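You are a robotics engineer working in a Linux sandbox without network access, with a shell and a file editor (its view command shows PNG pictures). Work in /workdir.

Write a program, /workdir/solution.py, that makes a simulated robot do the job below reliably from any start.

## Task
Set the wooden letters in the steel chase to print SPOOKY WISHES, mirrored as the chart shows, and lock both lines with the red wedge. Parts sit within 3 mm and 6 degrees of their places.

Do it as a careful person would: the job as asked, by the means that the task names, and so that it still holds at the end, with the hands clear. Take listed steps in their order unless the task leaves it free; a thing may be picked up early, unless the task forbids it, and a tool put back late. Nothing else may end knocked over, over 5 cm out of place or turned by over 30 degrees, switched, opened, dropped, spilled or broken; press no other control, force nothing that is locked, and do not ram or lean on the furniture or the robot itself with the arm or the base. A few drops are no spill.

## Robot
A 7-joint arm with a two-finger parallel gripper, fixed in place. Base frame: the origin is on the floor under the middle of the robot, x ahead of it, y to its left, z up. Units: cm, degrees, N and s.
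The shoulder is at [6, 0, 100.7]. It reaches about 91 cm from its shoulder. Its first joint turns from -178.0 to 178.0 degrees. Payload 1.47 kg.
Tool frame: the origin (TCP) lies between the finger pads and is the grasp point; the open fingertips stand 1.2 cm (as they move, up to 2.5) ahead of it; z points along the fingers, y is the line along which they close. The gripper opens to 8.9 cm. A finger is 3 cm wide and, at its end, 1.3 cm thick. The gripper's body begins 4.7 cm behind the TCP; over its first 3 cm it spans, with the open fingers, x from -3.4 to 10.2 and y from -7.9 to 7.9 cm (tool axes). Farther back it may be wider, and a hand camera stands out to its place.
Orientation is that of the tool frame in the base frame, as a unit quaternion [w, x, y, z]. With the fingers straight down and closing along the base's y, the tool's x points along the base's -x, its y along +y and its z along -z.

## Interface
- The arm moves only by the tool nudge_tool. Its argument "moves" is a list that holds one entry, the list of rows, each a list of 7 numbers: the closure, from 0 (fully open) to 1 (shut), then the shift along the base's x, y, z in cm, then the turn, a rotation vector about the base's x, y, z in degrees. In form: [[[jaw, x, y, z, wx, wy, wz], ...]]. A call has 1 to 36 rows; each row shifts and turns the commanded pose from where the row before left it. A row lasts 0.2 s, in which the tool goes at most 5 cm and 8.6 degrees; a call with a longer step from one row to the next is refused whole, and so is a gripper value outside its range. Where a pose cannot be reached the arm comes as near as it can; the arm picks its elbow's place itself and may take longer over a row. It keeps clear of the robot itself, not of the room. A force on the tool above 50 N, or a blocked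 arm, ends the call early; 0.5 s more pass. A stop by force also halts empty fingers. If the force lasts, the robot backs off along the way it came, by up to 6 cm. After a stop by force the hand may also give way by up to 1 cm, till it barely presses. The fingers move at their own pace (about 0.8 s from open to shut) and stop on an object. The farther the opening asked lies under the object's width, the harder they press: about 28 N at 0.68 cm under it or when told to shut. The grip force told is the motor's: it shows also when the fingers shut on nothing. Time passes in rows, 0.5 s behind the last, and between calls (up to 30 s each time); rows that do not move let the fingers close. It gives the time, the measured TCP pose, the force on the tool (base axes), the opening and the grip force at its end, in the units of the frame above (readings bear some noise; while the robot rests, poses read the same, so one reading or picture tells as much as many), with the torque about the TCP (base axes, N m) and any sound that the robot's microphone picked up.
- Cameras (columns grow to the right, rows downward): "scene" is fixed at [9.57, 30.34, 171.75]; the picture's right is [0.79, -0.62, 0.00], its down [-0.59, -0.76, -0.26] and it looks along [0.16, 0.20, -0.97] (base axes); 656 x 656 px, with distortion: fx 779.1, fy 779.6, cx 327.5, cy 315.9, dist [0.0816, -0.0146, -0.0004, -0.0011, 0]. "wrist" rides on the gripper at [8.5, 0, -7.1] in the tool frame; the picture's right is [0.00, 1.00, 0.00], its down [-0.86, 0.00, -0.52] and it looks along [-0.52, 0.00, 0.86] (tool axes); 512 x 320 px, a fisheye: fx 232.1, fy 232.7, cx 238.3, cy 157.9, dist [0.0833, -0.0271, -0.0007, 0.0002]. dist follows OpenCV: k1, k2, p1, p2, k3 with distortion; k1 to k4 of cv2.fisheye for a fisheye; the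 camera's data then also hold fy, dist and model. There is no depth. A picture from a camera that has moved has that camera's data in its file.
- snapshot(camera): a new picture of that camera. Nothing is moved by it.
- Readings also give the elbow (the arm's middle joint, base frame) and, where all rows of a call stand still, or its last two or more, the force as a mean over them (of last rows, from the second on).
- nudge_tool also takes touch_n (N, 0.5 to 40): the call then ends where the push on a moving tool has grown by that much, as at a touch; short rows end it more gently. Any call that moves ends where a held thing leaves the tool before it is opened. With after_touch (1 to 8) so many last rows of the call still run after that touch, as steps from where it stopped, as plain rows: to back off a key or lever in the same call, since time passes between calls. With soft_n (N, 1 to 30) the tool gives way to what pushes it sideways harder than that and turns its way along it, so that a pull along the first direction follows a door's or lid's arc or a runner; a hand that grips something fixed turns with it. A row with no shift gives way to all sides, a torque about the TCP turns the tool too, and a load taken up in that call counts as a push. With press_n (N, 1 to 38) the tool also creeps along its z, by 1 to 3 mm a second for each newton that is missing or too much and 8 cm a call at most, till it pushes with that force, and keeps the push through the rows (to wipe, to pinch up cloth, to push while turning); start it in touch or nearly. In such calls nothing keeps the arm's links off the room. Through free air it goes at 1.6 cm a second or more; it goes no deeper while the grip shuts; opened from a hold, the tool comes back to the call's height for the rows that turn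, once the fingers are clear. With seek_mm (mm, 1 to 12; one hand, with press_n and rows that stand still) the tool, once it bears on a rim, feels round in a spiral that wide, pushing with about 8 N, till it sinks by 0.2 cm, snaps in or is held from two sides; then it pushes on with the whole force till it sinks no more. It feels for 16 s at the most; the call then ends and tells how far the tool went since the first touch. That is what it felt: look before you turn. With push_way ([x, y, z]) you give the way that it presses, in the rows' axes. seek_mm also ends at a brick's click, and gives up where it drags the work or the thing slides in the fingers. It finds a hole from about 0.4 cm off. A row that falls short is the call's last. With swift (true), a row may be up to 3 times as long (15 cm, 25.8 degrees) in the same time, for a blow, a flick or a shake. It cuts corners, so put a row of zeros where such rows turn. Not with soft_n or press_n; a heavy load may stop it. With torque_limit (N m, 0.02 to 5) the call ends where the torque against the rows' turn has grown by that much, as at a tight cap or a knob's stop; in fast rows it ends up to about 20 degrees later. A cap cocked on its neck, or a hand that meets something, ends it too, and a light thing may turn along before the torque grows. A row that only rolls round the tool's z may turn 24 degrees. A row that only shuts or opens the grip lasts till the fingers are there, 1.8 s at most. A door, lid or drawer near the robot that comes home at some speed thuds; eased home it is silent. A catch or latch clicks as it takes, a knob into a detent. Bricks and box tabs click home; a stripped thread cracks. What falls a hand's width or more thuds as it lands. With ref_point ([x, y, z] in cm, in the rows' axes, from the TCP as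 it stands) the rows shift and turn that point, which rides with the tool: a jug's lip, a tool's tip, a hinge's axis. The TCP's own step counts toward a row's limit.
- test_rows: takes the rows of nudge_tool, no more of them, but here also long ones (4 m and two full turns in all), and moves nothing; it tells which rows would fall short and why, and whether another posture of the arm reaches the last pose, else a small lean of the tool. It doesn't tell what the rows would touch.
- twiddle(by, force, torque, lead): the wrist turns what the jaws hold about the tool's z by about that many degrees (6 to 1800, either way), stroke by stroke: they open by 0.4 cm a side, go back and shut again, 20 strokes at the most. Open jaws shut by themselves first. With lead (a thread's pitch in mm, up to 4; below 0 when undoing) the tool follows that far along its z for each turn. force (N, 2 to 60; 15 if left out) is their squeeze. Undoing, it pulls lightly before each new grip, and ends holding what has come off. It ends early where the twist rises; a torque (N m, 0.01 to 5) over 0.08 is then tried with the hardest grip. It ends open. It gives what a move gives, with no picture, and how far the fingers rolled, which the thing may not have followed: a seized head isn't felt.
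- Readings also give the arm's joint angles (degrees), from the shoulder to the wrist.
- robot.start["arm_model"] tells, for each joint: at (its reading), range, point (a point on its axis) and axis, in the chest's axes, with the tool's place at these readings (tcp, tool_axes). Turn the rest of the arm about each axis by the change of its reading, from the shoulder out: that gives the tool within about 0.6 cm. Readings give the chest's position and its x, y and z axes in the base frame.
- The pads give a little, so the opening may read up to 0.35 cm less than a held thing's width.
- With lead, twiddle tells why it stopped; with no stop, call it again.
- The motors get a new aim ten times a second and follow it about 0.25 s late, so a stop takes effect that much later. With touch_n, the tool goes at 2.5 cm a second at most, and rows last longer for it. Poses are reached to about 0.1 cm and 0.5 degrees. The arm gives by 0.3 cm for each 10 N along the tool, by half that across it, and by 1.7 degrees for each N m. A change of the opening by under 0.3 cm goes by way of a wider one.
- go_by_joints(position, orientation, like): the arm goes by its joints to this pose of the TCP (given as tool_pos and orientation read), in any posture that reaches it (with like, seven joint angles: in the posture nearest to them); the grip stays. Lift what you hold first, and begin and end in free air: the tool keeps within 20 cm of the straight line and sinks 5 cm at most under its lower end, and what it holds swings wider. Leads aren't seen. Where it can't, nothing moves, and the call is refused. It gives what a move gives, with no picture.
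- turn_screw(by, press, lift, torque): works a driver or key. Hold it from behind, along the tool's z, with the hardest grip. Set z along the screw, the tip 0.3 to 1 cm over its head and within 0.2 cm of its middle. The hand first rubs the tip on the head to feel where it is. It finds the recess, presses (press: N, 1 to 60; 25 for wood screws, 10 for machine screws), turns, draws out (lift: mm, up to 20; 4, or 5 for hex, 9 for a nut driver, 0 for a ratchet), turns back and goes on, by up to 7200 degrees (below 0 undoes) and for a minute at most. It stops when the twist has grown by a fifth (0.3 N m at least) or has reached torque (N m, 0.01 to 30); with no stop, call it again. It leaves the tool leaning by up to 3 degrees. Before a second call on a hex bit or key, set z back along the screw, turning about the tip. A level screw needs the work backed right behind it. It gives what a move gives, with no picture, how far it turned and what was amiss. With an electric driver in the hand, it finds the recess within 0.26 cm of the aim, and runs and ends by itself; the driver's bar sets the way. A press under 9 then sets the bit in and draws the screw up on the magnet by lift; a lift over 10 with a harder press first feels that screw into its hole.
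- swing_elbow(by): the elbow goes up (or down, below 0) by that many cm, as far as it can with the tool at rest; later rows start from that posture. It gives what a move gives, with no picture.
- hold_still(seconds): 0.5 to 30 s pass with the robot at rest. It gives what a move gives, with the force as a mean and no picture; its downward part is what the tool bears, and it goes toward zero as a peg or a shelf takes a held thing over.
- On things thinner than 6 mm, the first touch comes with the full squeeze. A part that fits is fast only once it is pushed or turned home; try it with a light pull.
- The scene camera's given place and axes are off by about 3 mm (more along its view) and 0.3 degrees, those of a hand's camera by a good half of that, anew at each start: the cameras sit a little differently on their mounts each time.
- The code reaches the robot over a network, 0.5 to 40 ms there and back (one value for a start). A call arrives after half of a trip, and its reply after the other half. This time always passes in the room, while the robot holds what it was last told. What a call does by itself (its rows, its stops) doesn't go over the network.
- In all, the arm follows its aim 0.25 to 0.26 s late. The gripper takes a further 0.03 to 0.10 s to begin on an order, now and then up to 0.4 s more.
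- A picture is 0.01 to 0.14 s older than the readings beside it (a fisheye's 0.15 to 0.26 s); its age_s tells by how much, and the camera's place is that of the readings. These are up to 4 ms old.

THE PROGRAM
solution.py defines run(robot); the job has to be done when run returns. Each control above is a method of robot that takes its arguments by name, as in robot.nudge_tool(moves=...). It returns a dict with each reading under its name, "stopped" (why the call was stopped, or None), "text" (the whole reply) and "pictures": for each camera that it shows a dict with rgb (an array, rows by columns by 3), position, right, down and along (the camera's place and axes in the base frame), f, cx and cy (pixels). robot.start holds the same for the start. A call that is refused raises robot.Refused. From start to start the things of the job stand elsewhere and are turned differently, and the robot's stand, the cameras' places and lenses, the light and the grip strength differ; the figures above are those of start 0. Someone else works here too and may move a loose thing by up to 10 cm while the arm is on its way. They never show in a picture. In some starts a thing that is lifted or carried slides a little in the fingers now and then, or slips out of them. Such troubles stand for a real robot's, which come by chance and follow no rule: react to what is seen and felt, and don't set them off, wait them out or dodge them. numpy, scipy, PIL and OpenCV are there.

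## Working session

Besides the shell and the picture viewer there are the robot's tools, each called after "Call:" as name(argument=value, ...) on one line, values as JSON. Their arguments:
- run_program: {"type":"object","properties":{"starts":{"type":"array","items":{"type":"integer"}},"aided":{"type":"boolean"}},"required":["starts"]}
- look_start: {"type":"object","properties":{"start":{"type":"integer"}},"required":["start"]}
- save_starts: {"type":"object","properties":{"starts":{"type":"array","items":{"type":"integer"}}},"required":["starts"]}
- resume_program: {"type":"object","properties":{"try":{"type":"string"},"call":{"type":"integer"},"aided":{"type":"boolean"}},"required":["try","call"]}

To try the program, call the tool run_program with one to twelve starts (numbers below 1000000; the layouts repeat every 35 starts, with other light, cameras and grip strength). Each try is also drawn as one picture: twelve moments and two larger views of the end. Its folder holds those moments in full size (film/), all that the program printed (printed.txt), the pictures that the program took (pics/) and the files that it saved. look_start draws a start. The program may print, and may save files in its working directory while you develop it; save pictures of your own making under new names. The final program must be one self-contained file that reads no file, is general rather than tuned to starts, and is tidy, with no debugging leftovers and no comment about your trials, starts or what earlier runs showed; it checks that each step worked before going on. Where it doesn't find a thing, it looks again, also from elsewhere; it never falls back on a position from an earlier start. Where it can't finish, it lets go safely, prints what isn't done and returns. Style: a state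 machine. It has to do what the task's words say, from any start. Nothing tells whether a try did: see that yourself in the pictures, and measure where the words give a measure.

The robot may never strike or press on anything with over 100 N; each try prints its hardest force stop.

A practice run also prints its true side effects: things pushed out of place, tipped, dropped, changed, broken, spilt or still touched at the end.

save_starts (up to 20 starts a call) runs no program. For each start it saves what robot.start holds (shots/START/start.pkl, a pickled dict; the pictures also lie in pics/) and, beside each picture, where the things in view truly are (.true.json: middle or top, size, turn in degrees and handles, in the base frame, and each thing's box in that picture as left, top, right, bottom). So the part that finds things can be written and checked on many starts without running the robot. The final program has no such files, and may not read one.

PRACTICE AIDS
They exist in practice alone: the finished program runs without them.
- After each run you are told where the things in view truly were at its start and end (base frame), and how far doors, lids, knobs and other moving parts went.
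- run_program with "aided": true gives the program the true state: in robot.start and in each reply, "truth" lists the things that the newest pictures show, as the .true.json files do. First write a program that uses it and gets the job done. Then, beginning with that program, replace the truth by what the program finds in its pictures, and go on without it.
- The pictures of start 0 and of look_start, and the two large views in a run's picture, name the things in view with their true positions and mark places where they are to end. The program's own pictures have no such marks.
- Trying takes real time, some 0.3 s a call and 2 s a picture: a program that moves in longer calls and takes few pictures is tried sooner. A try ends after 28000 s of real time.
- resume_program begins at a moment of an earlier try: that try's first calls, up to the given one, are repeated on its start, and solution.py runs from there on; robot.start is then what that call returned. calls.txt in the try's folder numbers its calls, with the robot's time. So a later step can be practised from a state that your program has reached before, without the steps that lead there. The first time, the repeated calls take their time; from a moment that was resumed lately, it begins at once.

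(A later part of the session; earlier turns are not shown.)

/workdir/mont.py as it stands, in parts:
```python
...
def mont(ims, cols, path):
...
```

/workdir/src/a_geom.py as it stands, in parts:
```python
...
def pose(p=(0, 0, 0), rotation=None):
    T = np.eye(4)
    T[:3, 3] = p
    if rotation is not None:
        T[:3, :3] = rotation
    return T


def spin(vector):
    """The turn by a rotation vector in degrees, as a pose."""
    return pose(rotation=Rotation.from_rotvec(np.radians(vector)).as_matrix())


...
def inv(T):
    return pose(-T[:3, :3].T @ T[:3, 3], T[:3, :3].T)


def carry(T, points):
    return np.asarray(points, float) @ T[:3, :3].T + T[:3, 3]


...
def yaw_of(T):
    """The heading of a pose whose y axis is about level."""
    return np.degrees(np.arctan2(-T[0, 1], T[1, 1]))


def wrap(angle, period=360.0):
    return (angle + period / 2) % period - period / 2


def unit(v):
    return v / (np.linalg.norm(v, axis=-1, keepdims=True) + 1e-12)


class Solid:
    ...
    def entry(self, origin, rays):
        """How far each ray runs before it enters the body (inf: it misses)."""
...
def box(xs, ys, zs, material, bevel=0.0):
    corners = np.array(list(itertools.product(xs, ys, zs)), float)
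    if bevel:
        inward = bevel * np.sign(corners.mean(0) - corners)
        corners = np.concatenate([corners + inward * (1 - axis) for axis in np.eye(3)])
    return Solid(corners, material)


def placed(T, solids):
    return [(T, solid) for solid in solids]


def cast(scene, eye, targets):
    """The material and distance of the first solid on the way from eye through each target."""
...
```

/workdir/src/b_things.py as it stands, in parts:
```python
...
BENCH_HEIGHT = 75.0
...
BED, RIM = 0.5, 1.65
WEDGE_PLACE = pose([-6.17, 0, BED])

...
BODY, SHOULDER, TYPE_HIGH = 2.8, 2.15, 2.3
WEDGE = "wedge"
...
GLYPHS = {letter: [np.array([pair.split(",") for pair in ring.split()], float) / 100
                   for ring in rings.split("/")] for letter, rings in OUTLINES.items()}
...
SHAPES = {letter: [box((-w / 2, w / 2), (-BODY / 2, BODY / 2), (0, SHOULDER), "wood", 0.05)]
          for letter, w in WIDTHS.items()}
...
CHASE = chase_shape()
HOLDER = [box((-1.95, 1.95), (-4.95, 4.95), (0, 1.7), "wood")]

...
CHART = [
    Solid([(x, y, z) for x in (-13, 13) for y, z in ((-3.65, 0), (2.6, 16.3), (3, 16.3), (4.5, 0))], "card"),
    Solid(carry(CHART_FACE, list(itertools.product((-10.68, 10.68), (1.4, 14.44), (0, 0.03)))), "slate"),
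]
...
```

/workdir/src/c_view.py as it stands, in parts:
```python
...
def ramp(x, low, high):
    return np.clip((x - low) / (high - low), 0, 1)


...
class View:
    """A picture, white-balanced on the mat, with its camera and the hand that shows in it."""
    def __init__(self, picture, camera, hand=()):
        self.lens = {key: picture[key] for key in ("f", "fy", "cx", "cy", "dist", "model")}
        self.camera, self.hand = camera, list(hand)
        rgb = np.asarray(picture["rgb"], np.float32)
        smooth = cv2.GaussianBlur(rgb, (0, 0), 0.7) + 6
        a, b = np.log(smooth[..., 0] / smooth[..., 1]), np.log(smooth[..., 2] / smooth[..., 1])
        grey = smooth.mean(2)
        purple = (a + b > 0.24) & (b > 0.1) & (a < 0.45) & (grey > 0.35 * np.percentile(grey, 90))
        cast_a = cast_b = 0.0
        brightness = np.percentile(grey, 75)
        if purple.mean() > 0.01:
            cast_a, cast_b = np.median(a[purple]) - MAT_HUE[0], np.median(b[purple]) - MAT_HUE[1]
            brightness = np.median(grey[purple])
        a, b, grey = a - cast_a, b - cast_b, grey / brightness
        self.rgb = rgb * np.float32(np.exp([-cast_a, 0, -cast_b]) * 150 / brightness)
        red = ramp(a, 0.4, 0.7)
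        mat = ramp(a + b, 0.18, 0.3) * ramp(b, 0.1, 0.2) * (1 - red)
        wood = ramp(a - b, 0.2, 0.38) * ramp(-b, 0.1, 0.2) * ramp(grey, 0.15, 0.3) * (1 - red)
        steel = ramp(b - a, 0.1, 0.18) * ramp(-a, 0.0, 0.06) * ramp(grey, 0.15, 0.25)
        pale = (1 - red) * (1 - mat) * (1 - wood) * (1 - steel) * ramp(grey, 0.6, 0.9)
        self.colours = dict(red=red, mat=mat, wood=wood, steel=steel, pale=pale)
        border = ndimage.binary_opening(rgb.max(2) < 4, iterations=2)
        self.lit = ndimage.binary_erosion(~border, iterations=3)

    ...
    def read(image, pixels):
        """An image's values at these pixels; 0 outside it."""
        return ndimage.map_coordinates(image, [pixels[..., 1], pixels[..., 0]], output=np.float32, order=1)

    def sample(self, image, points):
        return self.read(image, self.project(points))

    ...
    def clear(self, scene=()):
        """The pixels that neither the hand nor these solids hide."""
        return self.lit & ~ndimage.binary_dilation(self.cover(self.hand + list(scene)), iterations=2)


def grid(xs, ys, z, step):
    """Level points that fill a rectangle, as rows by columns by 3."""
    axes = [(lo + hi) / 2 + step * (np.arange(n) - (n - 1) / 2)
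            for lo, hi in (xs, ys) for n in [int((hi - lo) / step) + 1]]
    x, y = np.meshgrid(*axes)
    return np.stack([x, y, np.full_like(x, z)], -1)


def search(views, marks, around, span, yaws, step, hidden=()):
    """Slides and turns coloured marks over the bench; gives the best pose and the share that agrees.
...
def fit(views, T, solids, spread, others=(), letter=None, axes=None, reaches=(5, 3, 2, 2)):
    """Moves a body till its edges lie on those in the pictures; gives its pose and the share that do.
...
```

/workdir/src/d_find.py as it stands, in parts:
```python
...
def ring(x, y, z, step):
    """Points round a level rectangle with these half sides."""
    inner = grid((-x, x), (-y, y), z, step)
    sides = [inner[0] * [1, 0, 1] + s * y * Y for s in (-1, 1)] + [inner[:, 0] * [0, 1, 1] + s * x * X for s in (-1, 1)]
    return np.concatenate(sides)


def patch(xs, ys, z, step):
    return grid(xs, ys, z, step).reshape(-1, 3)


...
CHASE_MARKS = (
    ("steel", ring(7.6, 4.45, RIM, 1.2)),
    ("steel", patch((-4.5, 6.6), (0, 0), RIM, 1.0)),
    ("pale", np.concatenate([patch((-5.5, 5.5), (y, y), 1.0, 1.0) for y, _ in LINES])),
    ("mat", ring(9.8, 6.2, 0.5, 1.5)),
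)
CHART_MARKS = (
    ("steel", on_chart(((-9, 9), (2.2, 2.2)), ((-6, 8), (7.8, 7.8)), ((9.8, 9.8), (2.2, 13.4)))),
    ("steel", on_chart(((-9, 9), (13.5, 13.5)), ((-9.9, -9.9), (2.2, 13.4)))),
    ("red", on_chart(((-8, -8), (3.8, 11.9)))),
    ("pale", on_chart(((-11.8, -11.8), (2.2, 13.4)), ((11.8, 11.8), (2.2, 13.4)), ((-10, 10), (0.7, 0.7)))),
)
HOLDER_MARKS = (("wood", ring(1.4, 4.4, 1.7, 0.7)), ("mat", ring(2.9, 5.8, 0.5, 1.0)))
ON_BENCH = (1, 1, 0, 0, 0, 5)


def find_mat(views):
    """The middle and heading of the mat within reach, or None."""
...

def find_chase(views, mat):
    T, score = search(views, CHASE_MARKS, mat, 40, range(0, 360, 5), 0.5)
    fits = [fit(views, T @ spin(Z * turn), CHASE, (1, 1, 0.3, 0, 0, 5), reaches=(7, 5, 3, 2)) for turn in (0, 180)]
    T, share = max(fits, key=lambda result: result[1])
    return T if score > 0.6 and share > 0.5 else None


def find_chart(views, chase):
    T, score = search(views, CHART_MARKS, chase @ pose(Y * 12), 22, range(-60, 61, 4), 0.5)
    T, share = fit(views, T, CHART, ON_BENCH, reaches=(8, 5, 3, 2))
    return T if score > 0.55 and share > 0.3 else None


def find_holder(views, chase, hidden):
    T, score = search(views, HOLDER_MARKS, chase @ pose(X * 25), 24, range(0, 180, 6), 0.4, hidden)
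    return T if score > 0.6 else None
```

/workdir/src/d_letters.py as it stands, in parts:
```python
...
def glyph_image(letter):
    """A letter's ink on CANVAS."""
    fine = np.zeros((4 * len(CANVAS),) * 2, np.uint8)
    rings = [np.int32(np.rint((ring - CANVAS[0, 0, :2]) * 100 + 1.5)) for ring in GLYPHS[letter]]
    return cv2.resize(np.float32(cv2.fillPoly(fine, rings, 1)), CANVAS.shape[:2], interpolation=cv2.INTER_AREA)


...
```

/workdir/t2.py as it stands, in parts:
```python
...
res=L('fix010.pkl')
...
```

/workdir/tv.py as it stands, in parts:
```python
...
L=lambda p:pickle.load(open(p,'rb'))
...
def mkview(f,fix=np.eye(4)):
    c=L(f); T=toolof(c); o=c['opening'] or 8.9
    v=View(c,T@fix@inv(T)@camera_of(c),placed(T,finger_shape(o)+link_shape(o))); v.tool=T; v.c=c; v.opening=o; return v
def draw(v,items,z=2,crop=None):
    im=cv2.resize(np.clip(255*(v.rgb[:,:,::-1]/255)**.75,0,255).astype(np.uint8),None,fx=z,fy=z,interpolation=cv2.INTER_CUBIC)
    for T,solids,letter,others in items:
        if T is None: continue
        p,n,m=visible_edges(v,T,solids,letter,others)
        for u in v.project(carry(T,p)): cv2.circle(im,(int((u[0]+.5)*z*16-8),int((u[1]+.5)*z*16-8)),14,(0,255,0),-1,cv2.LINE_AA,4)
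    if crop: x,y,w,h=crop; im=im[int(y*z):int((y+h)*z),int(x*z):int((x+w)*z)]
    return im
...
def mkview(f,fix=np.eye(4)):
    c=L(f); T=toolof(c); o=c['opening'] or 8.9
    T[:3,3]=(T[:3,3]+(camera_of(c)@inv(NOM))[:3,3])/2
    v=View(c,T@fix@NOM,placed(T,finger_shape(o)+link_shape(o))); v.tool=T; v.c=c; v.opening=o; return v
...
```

View /workdir/v/a.png

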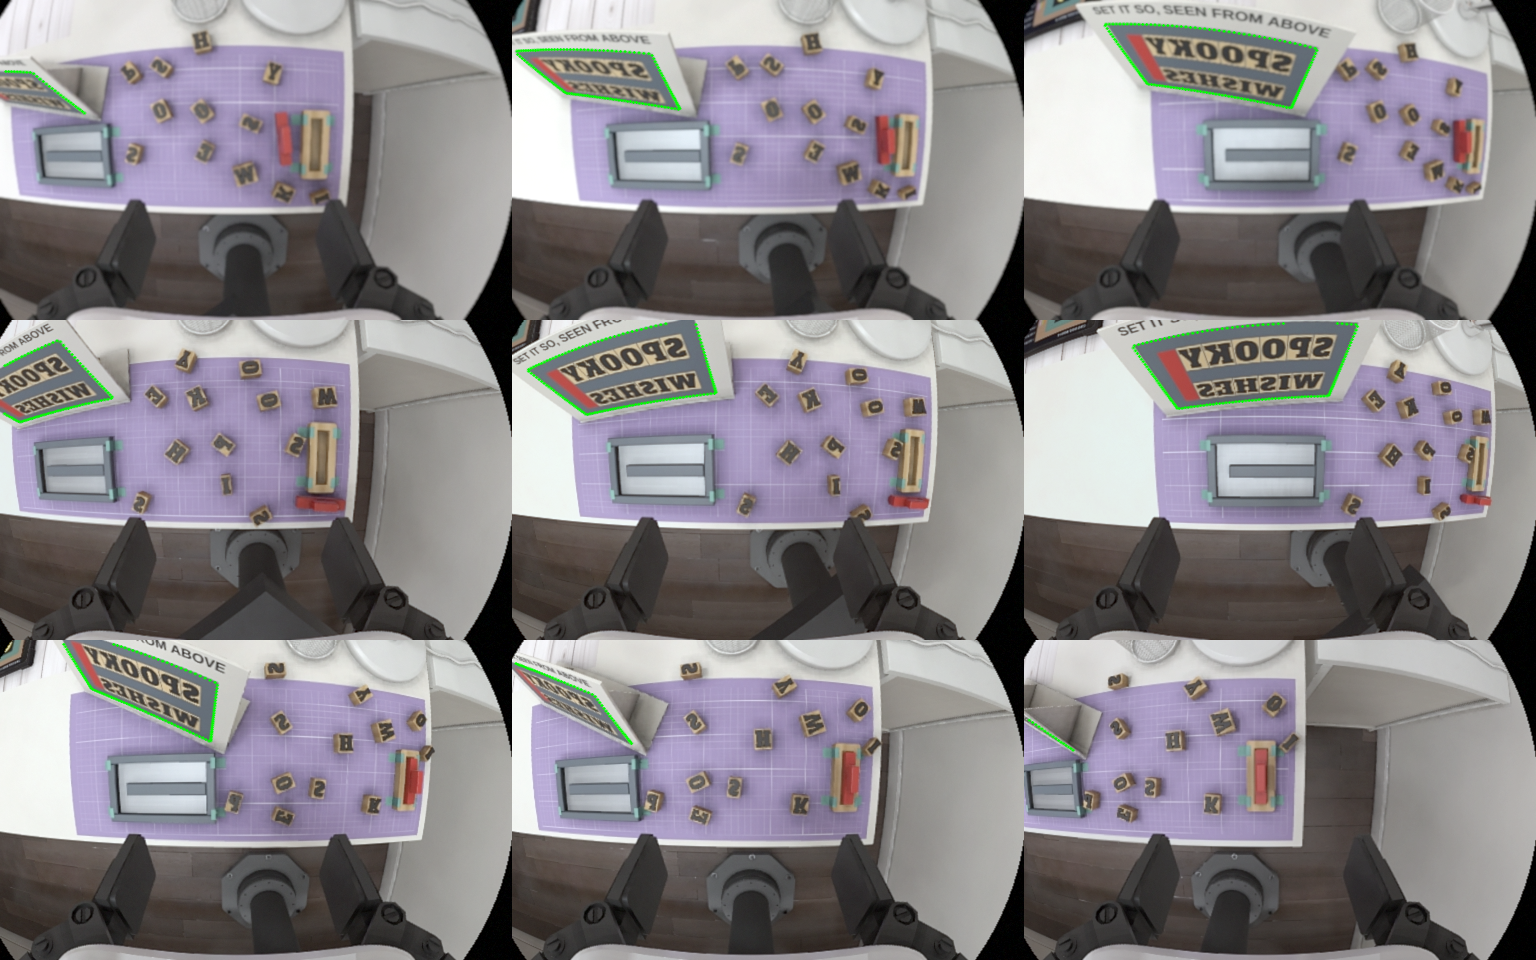

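```bash
cd /workdir && python - <<'E'
s=open('src/c_view.py').read()
s=s.replace('''        pale = (1 - red) * (1 - mat) * (1 - wood) * (1 - steel) * ramp(grey, 0.6, 0.9)
        self.colours = dict(red=red, mat=mat, wood=wood, steel=steel, pale=pale)
''','''        plain = (1 - red) * (1 - mat) * (1 - wood)
        self.colours = dict(red=red, mat=mat, wood=wood, steel=steel, ink=plain * ramp(grey, 0.8, 0.6),
                            pale=plain * (1 - steel) * ramp(grey, 0.6, 0.9))
''')
open('src/c_view.py','w').write(s)
s=open('src/d_find.py').read()
a=s.index('def find_chase')
s=s[:a]+'''def find_chase(views, mat):
    T, score = search(views, CHASE_MARKS, mat, 40, range(0, 360, 5), 0.5)
    T, share = fit(views, T, CHASE, ON_BENCH, reaches=(7, 5, 3, 2))
    return T if score > 0.6 and share > 0.45 else None


def find_chart(views, chase):
    T, score = search(views, CHART_MARKS, chase @ pose(Y * 12), 22, range(-60, 61, 4), 0.5)
    T, share = fit(views, T, CHART, ON_BENCH, reaches=(8, 5, 3, 2))
    return T if score > 0.5 and share > 0.45 else None


def find_holder(views, chase, hidden):
    T, score = search(views, HOLDER_MARKS, chase @ pose(X * 25), 24, range(0, 180, 6), 0.4, hidden)
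    T, share = fit(views, T, HOLDER, ON_BENCH, reaches=(8, 5, 3, 2))
    print('holder',round(score,2),round(share,2))
    return T if score > 0.5 and share > 0.4 else None


'''
s=s.replace('''    ("mat", ring(9.8, 6.2, 0.5, 1.5)),
''','''    ("pale", patch((-6.1, -6.1), (-0.5, 0.5), 1.0, 0.5)),
    ("mat", ring(9.8, 6.2, 0.5, 1.5)),
''')
s=s.replace('''HOLDER_MARKS = (("wood", ring(1.4, 4.4, 1.7, 0.7)), ("mat", ring(2.9, 5.8, 0.5, 1.0)))''','''HOLDER_MARKS = (
    *(("wood", patch((x, x), (-2.4, 2.4), 1.7, 0.6)) for x in (-1.45, 1.45)),
    *(("wood", patch((-0.8, 0.8), (y, y), 1.7, 0.4)) for y in (-4.5, 4.5)),
    ("mat", ring(2.9, 5.8, 0.5, 1.0)),
)''')
open('src/d_find.py','w').write(s)
s=open('src/b_things.py').read()
s=s.replace('''HOLDER = [box((-1.95, 1.95), (-4.95, 4.95), (0, 1.7), "wood")]''','''HOLDER = [box(xs, ys, (0, 1.7), "wood") for side in (-1, 1)
          for xs, ys in (((side * 0.95, side * 1.95), (-4.95, 4.95)), ((-1.95, 1.95), (side * 3.95, side * 4.95)))]
HOLDER.append(box((-1.5, 1.5), (-4.5, 4.5), (0, HOLDER_FLOOR), "wood"))''').replace("WEDGE_PLACE = ","HOLDER_FLOOR = 0.4\nWEDGE_PLACE = ")
open('src/b_things.py','w').write(s)
E
cat > src/d_loose.py <<'E'
# ---------------------------------------------------------------- parts in any position

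def corners_of(name):
    return np.concatenate([solid.corners for solid in SHAPES[name]])


def middle_of(name):
    return Z * corners_of(name)[:, 2].max() / 2


def colour_of(name):
    return SHAPES[name][0].material


def lying(name, turn, point):
    """The pose of a part that is turned so and rests with its middle over this point."""
    T = turn @ pose(-middle_of(name))
    return pose(point - Z * carry(T, corners_of(name))[:, 2].min()) @ T


def stray_colour(view, colour, known):
    """Where a picture shows this colour and no known thing accounts for it."""
    owners = [(T, solid) for T, solid in known if solid.material in (colour, "card")]
    return view.colours[colour] * view.clear(owners)


def stray_spots(view, colour, known, step=0.25):
    """The places on the bench where something unknown of this colour lies."""
    span = min(32.0, 1.3 * (view.eye[2] - BENCH_HEIGHT))
    plane = view.eye * [1, 1, 0] + grid((-span, span), (-span, span), BENCH_HEIGHT + 1.4, step)
    stray = ndimage.binary_opening(view.sample(stray_colour(view, colour, known), plane) > 0.5, iterations=2)
    labels, count = ndimage.label(ndimage.binary_closing(stray, iterations=3))
    blobs = [plane[labels == label + 1] for label in range(count)]
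    return [blob.mean(0) for blob in sorted(blobs, key=len, reverse=True) if 1.5 < len(blob) * step ** 2 < 60]


class Sight:
    """What some pictures show around one point, to be compared with a part in a given pose."""

    def __init__(self, views, name, point, known):
        self.name, self.samples = name, []
        colour, half = colour_of(name), 6.0 if name == WEDGE else 3.6
        for view in views:
            facing = pose(point, Rotation.align_vectors([view.eye - point], [Z])[0].as_matrix())
            targets = carry(facing, patch((-half, half), (-half, half), 0, half / 20))
            targets = targets[view.sample(view.lit, targets) > 0.9]
            images = (view.colours[colour], view.colours["ink"], stray_colour(view, colour, known))
            self.samples.append((view.eye, unit(targets - view.eye), cast(known + view.hand, view.eye, targets)[1],
                                 *(view.sample(image, targets) for image in images)))

    def likeness(self, T):
        """The overlap over the union of the part as it would look and as it shows."""
        overlap, union = 0.0, 5.0
        for eye, rays, behind, own, ink, stray in self.samples:
            eye, rays = carry(inv(T), eye), rays @ T[:3, :3]
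            depth = np.min([solid.entry(eye, rays) for solid in SHAPES[self.name]], 0)
            shows, inked = depth < behind, 0.0
            if self.name in GLYPHS:
                hits = eye + rays[shows] * depth[shows, None]
                inked = View.read(glyph_image(self.name), (hits - CANVAS[0, 0]) / 0.04) * (hits[:, 2] > SHOULDER - 0.02)
            overlap += np.sum(own[shows] * (1 - inked) + ink[shows] * inked)
            union += shows.sum() + stray[~shows].sum()
        return overlap / union

    def settle(self, T, steps, axes=np.eye(4), rounds=3):
        """Shifts and turns a part along and about these axes while it looks more alike; gives likeness and pose."""
        best = self.likeness(T)
        moves = [sign * step * axis for step, axis in zip(steps, np.eye(6)) if step for sign in (-1, 1)]
        for scale in 0.5 ** np.arange(rounds):
            for _ in range(6):
                before = best
                for move in moves:
                    frame = pose(carry(T, middle_of(self.name)), axes[:3, :3])
                    moved = frame @ pose(scale * move[:3]) @ spin(scale * move[3:]) @ inv(frame) @ T
                    likeness = self.likeness(moved)
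                    if likeness > best + 0.002:
                        best, T = likeness, moved
                if best == before:
                    break
        return best, T


def find_loose(views, name, spot, known, heights=(0.0,)):
    """How a part lies at this spot, on any of its faces at one of these heights; gives likeness and pose."""
    sight = Sight(views, name, spot, known)
    faces = (0 * X, Y * 90) if name == WEDGE else (0 * X, X * 90, X * -90, Y * 90, Y * -90, X * 180)
    ray, starts = spot - views[0].eye, []
    for height, face in itertools.product(heights, faces):
        foot = spot + ray * height / ray[2]
        poses = [lying(name, spin(Z * yaw) @ spin(face), np.r_[foot[:2], BENCH_HEIGHT + height])
                 for yaw in range(0, 360, 15)]
        poses.sort(key=sight.likeness, reverse=True)
        starts += [sight.settle(T, (0.5, 0.5, 0, 0, 0, 10), rounds=1) for T in poses[:2]]
    starts.sort(key=lambda start: -start[0])
    _, T = max((sight.settle(T, (0.25, 0.25, 0, 0, 0, 5), rounds=2) for _, T in starts[:4]), key=lambda found: found[0])
    T = fit(views, T, SHAPES[name], (0.3, 0.3, 0, 0, 0, 4), known, name, reaches=(3, 2))[0]
    return sight.likeness(T), T


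def find_held(view, name, T, known):
    """How a part sits in the hand, starting from its expected pose; gives likeness and pose."""
    sight = Sight([view], name, carry(T, middle_of(name)), known)
    expected = sight.likeness(T)
    likeness, slid = sight.settle(T, (0.4, 0, 0.4, 0, 10, 0), view.tool)
    spread = np.array([0.3, 0.05, 0.1, 0, 1, 0.5])
    if likeness > expected + 0.1:
        T, spread = slid, np.array([0.3, 0.05, 0.3, 0, 6, 0.5])
    T = fit([view], T, SHAPES[name], spread, known, name, view.tool)[0]
    return sight.likeness(T), T


E
cat > t3.py <<'E'
from t2 import *
fx=L('mount010.pkl'); ims=[]; out={}
for s,(C,K,mat) in res.items():
    t0=time.time()
    V={n:mkview(f'runs/010_start{s}/{n}.pkl',fx[s]) for n in ('s0','s1','s2','t0','t1','t2')}
    C=find_chase([V[n] for n in('s0','s1','s2')],mat); K=find_chart([min(V.values(),key=lambda v:np.linalg.norm(v.eye-carry(C,[0,0,36])))],C)
    known=placed(C,CHASE)+placed(K,CHART)
    vs=sorted(V.values(),key=lambda v:np.linalg.norm(v.eye-carry(C,[38,0,20])))[:2]
    H=find_holder(vs,C,placed(K,CHART)); known+=placed(H,HOLDER)
    rel=lambda T:(carry(inv(C),T[:3,3]).round(2),round(float(wrap(yaw_of(T)-yaw_of(C))),1))
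    w=[x for x in json.load(open(f'shots/{s}/pics/000_scene.true.json'))['things'] if 'wedge' in x['name']][0]
    vs=sorted(V.values(),key=lambda v:np.linalg.norm(v.eye-w['centre']))[:1]
    sp=stray_spots(vs[0],'red',known); t1=time.time()
    lk,T=find_loose(vs,WEDGE,sp[0],known,(0,.4))
    print(s,round(yaw_of(C),1),'holder',*rel(H),len(sp),'wedge',round(lk,2),carry(T,middle_of(WEDGE))-w['centre'],round(wrap(yaw_of(T)-w['yaw'],180),1),T[2,2].round(),round(t1-t0,1),round(time.time()-t1,1))
    ims.append(draw(vs[0],[(T,SHAPES[WEDGE],None,known),(H,HOLDER,None,())],1))
    out[s]=(C,K,H,T)
pickle.dump(out,open('world010.pkl','wb'))
mont(ims,4,'v/a.png')
E
python t3.py
```

```text
holder 0.89 0.89
1 -45.2 holder [39.45  1.73 -0.  ] 0.0 1 wedge 0.87 [-0.   -0.02 -0.  ] -0.1 1.0 1.9 0.4
holder 0.87 0.64
3 -90.0 holder [39.49  1.71  0.  ] 179.9 1 wedge 0.76 [ 0.62 -0.6  -1.21] -23.8 0.0 2.0 0.2
holder 0.87 0.72
4 -45.2 holder [39.3   1.77 -0.  ] -180.0 1 wedge 0.86 [ 0.09  0.17 -0.  ] 0.2 1.0 0.9 0.3
holder 0.88 0.8
5 -45.2 holder [39.44  1.84  0.  ] 0.3 1 wedge 0.84 [-0.02  0.13  0.  ] 0.0 1.0 0.9 0.3
holder 0.86 0.82
15 -44.9 holder [39.36  1.65 -0.  ] -0.1 1 wedge 0.76 [-0.08  0.18 -0.  ] 0.0 1.0 0.9 0.3
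holder 0.76 0.78
19 -45.2 holder [39.5   1.71  0.  ] 0.0 1 wedge 0.89 [-0.    0.03 -0.  ] -0.3 1.0 0.8 0.3
holder 0.88 0.87
20 -45.0 holder [39.46  1.73  0.  ] -0.1 1 wedge 0.9 [-0.04 -0.03 -0.01] 12.5 -0.0 0.9 0.3
holder 0.75 0.77
22 -44.9 holder [39.5   1.69 -0.  ] 0.3 1 wedge 0.89 [-0.03  0.09  0.  ] 0.2 1.0 0.9 0.3
holder 0.89 0.8
25 -45.0 holder [39.41  1.63 -0.  ] 0.5 1 wedge 0.86 [-0.08  0.05 -0.  ] 0.4 1.0 1.0 0.3
holder 0.89 0.82
26 -44.9 holder [39.38  1.64 -0.  ] 0.1 1 wedge 0.89 [-0.08  0.12 -0.  ] 0.3 1.0 0.9 0.3
holder 0.88 0.82
29 -45.0 holder [39.45  1.68  0.  ] 0.4 1 wedge 0.86 [ 0.08 -0.03 -0.  ] -0.8 1.0 0.9 0.3
holder 0.89 0.8
32 -90.0 holder [39.44  1.76  0.  ] 0.0 1 wedge 0.82 [ 0.14  0.16 -0.4 ] -0.1 1.0 0.8 0.3
```

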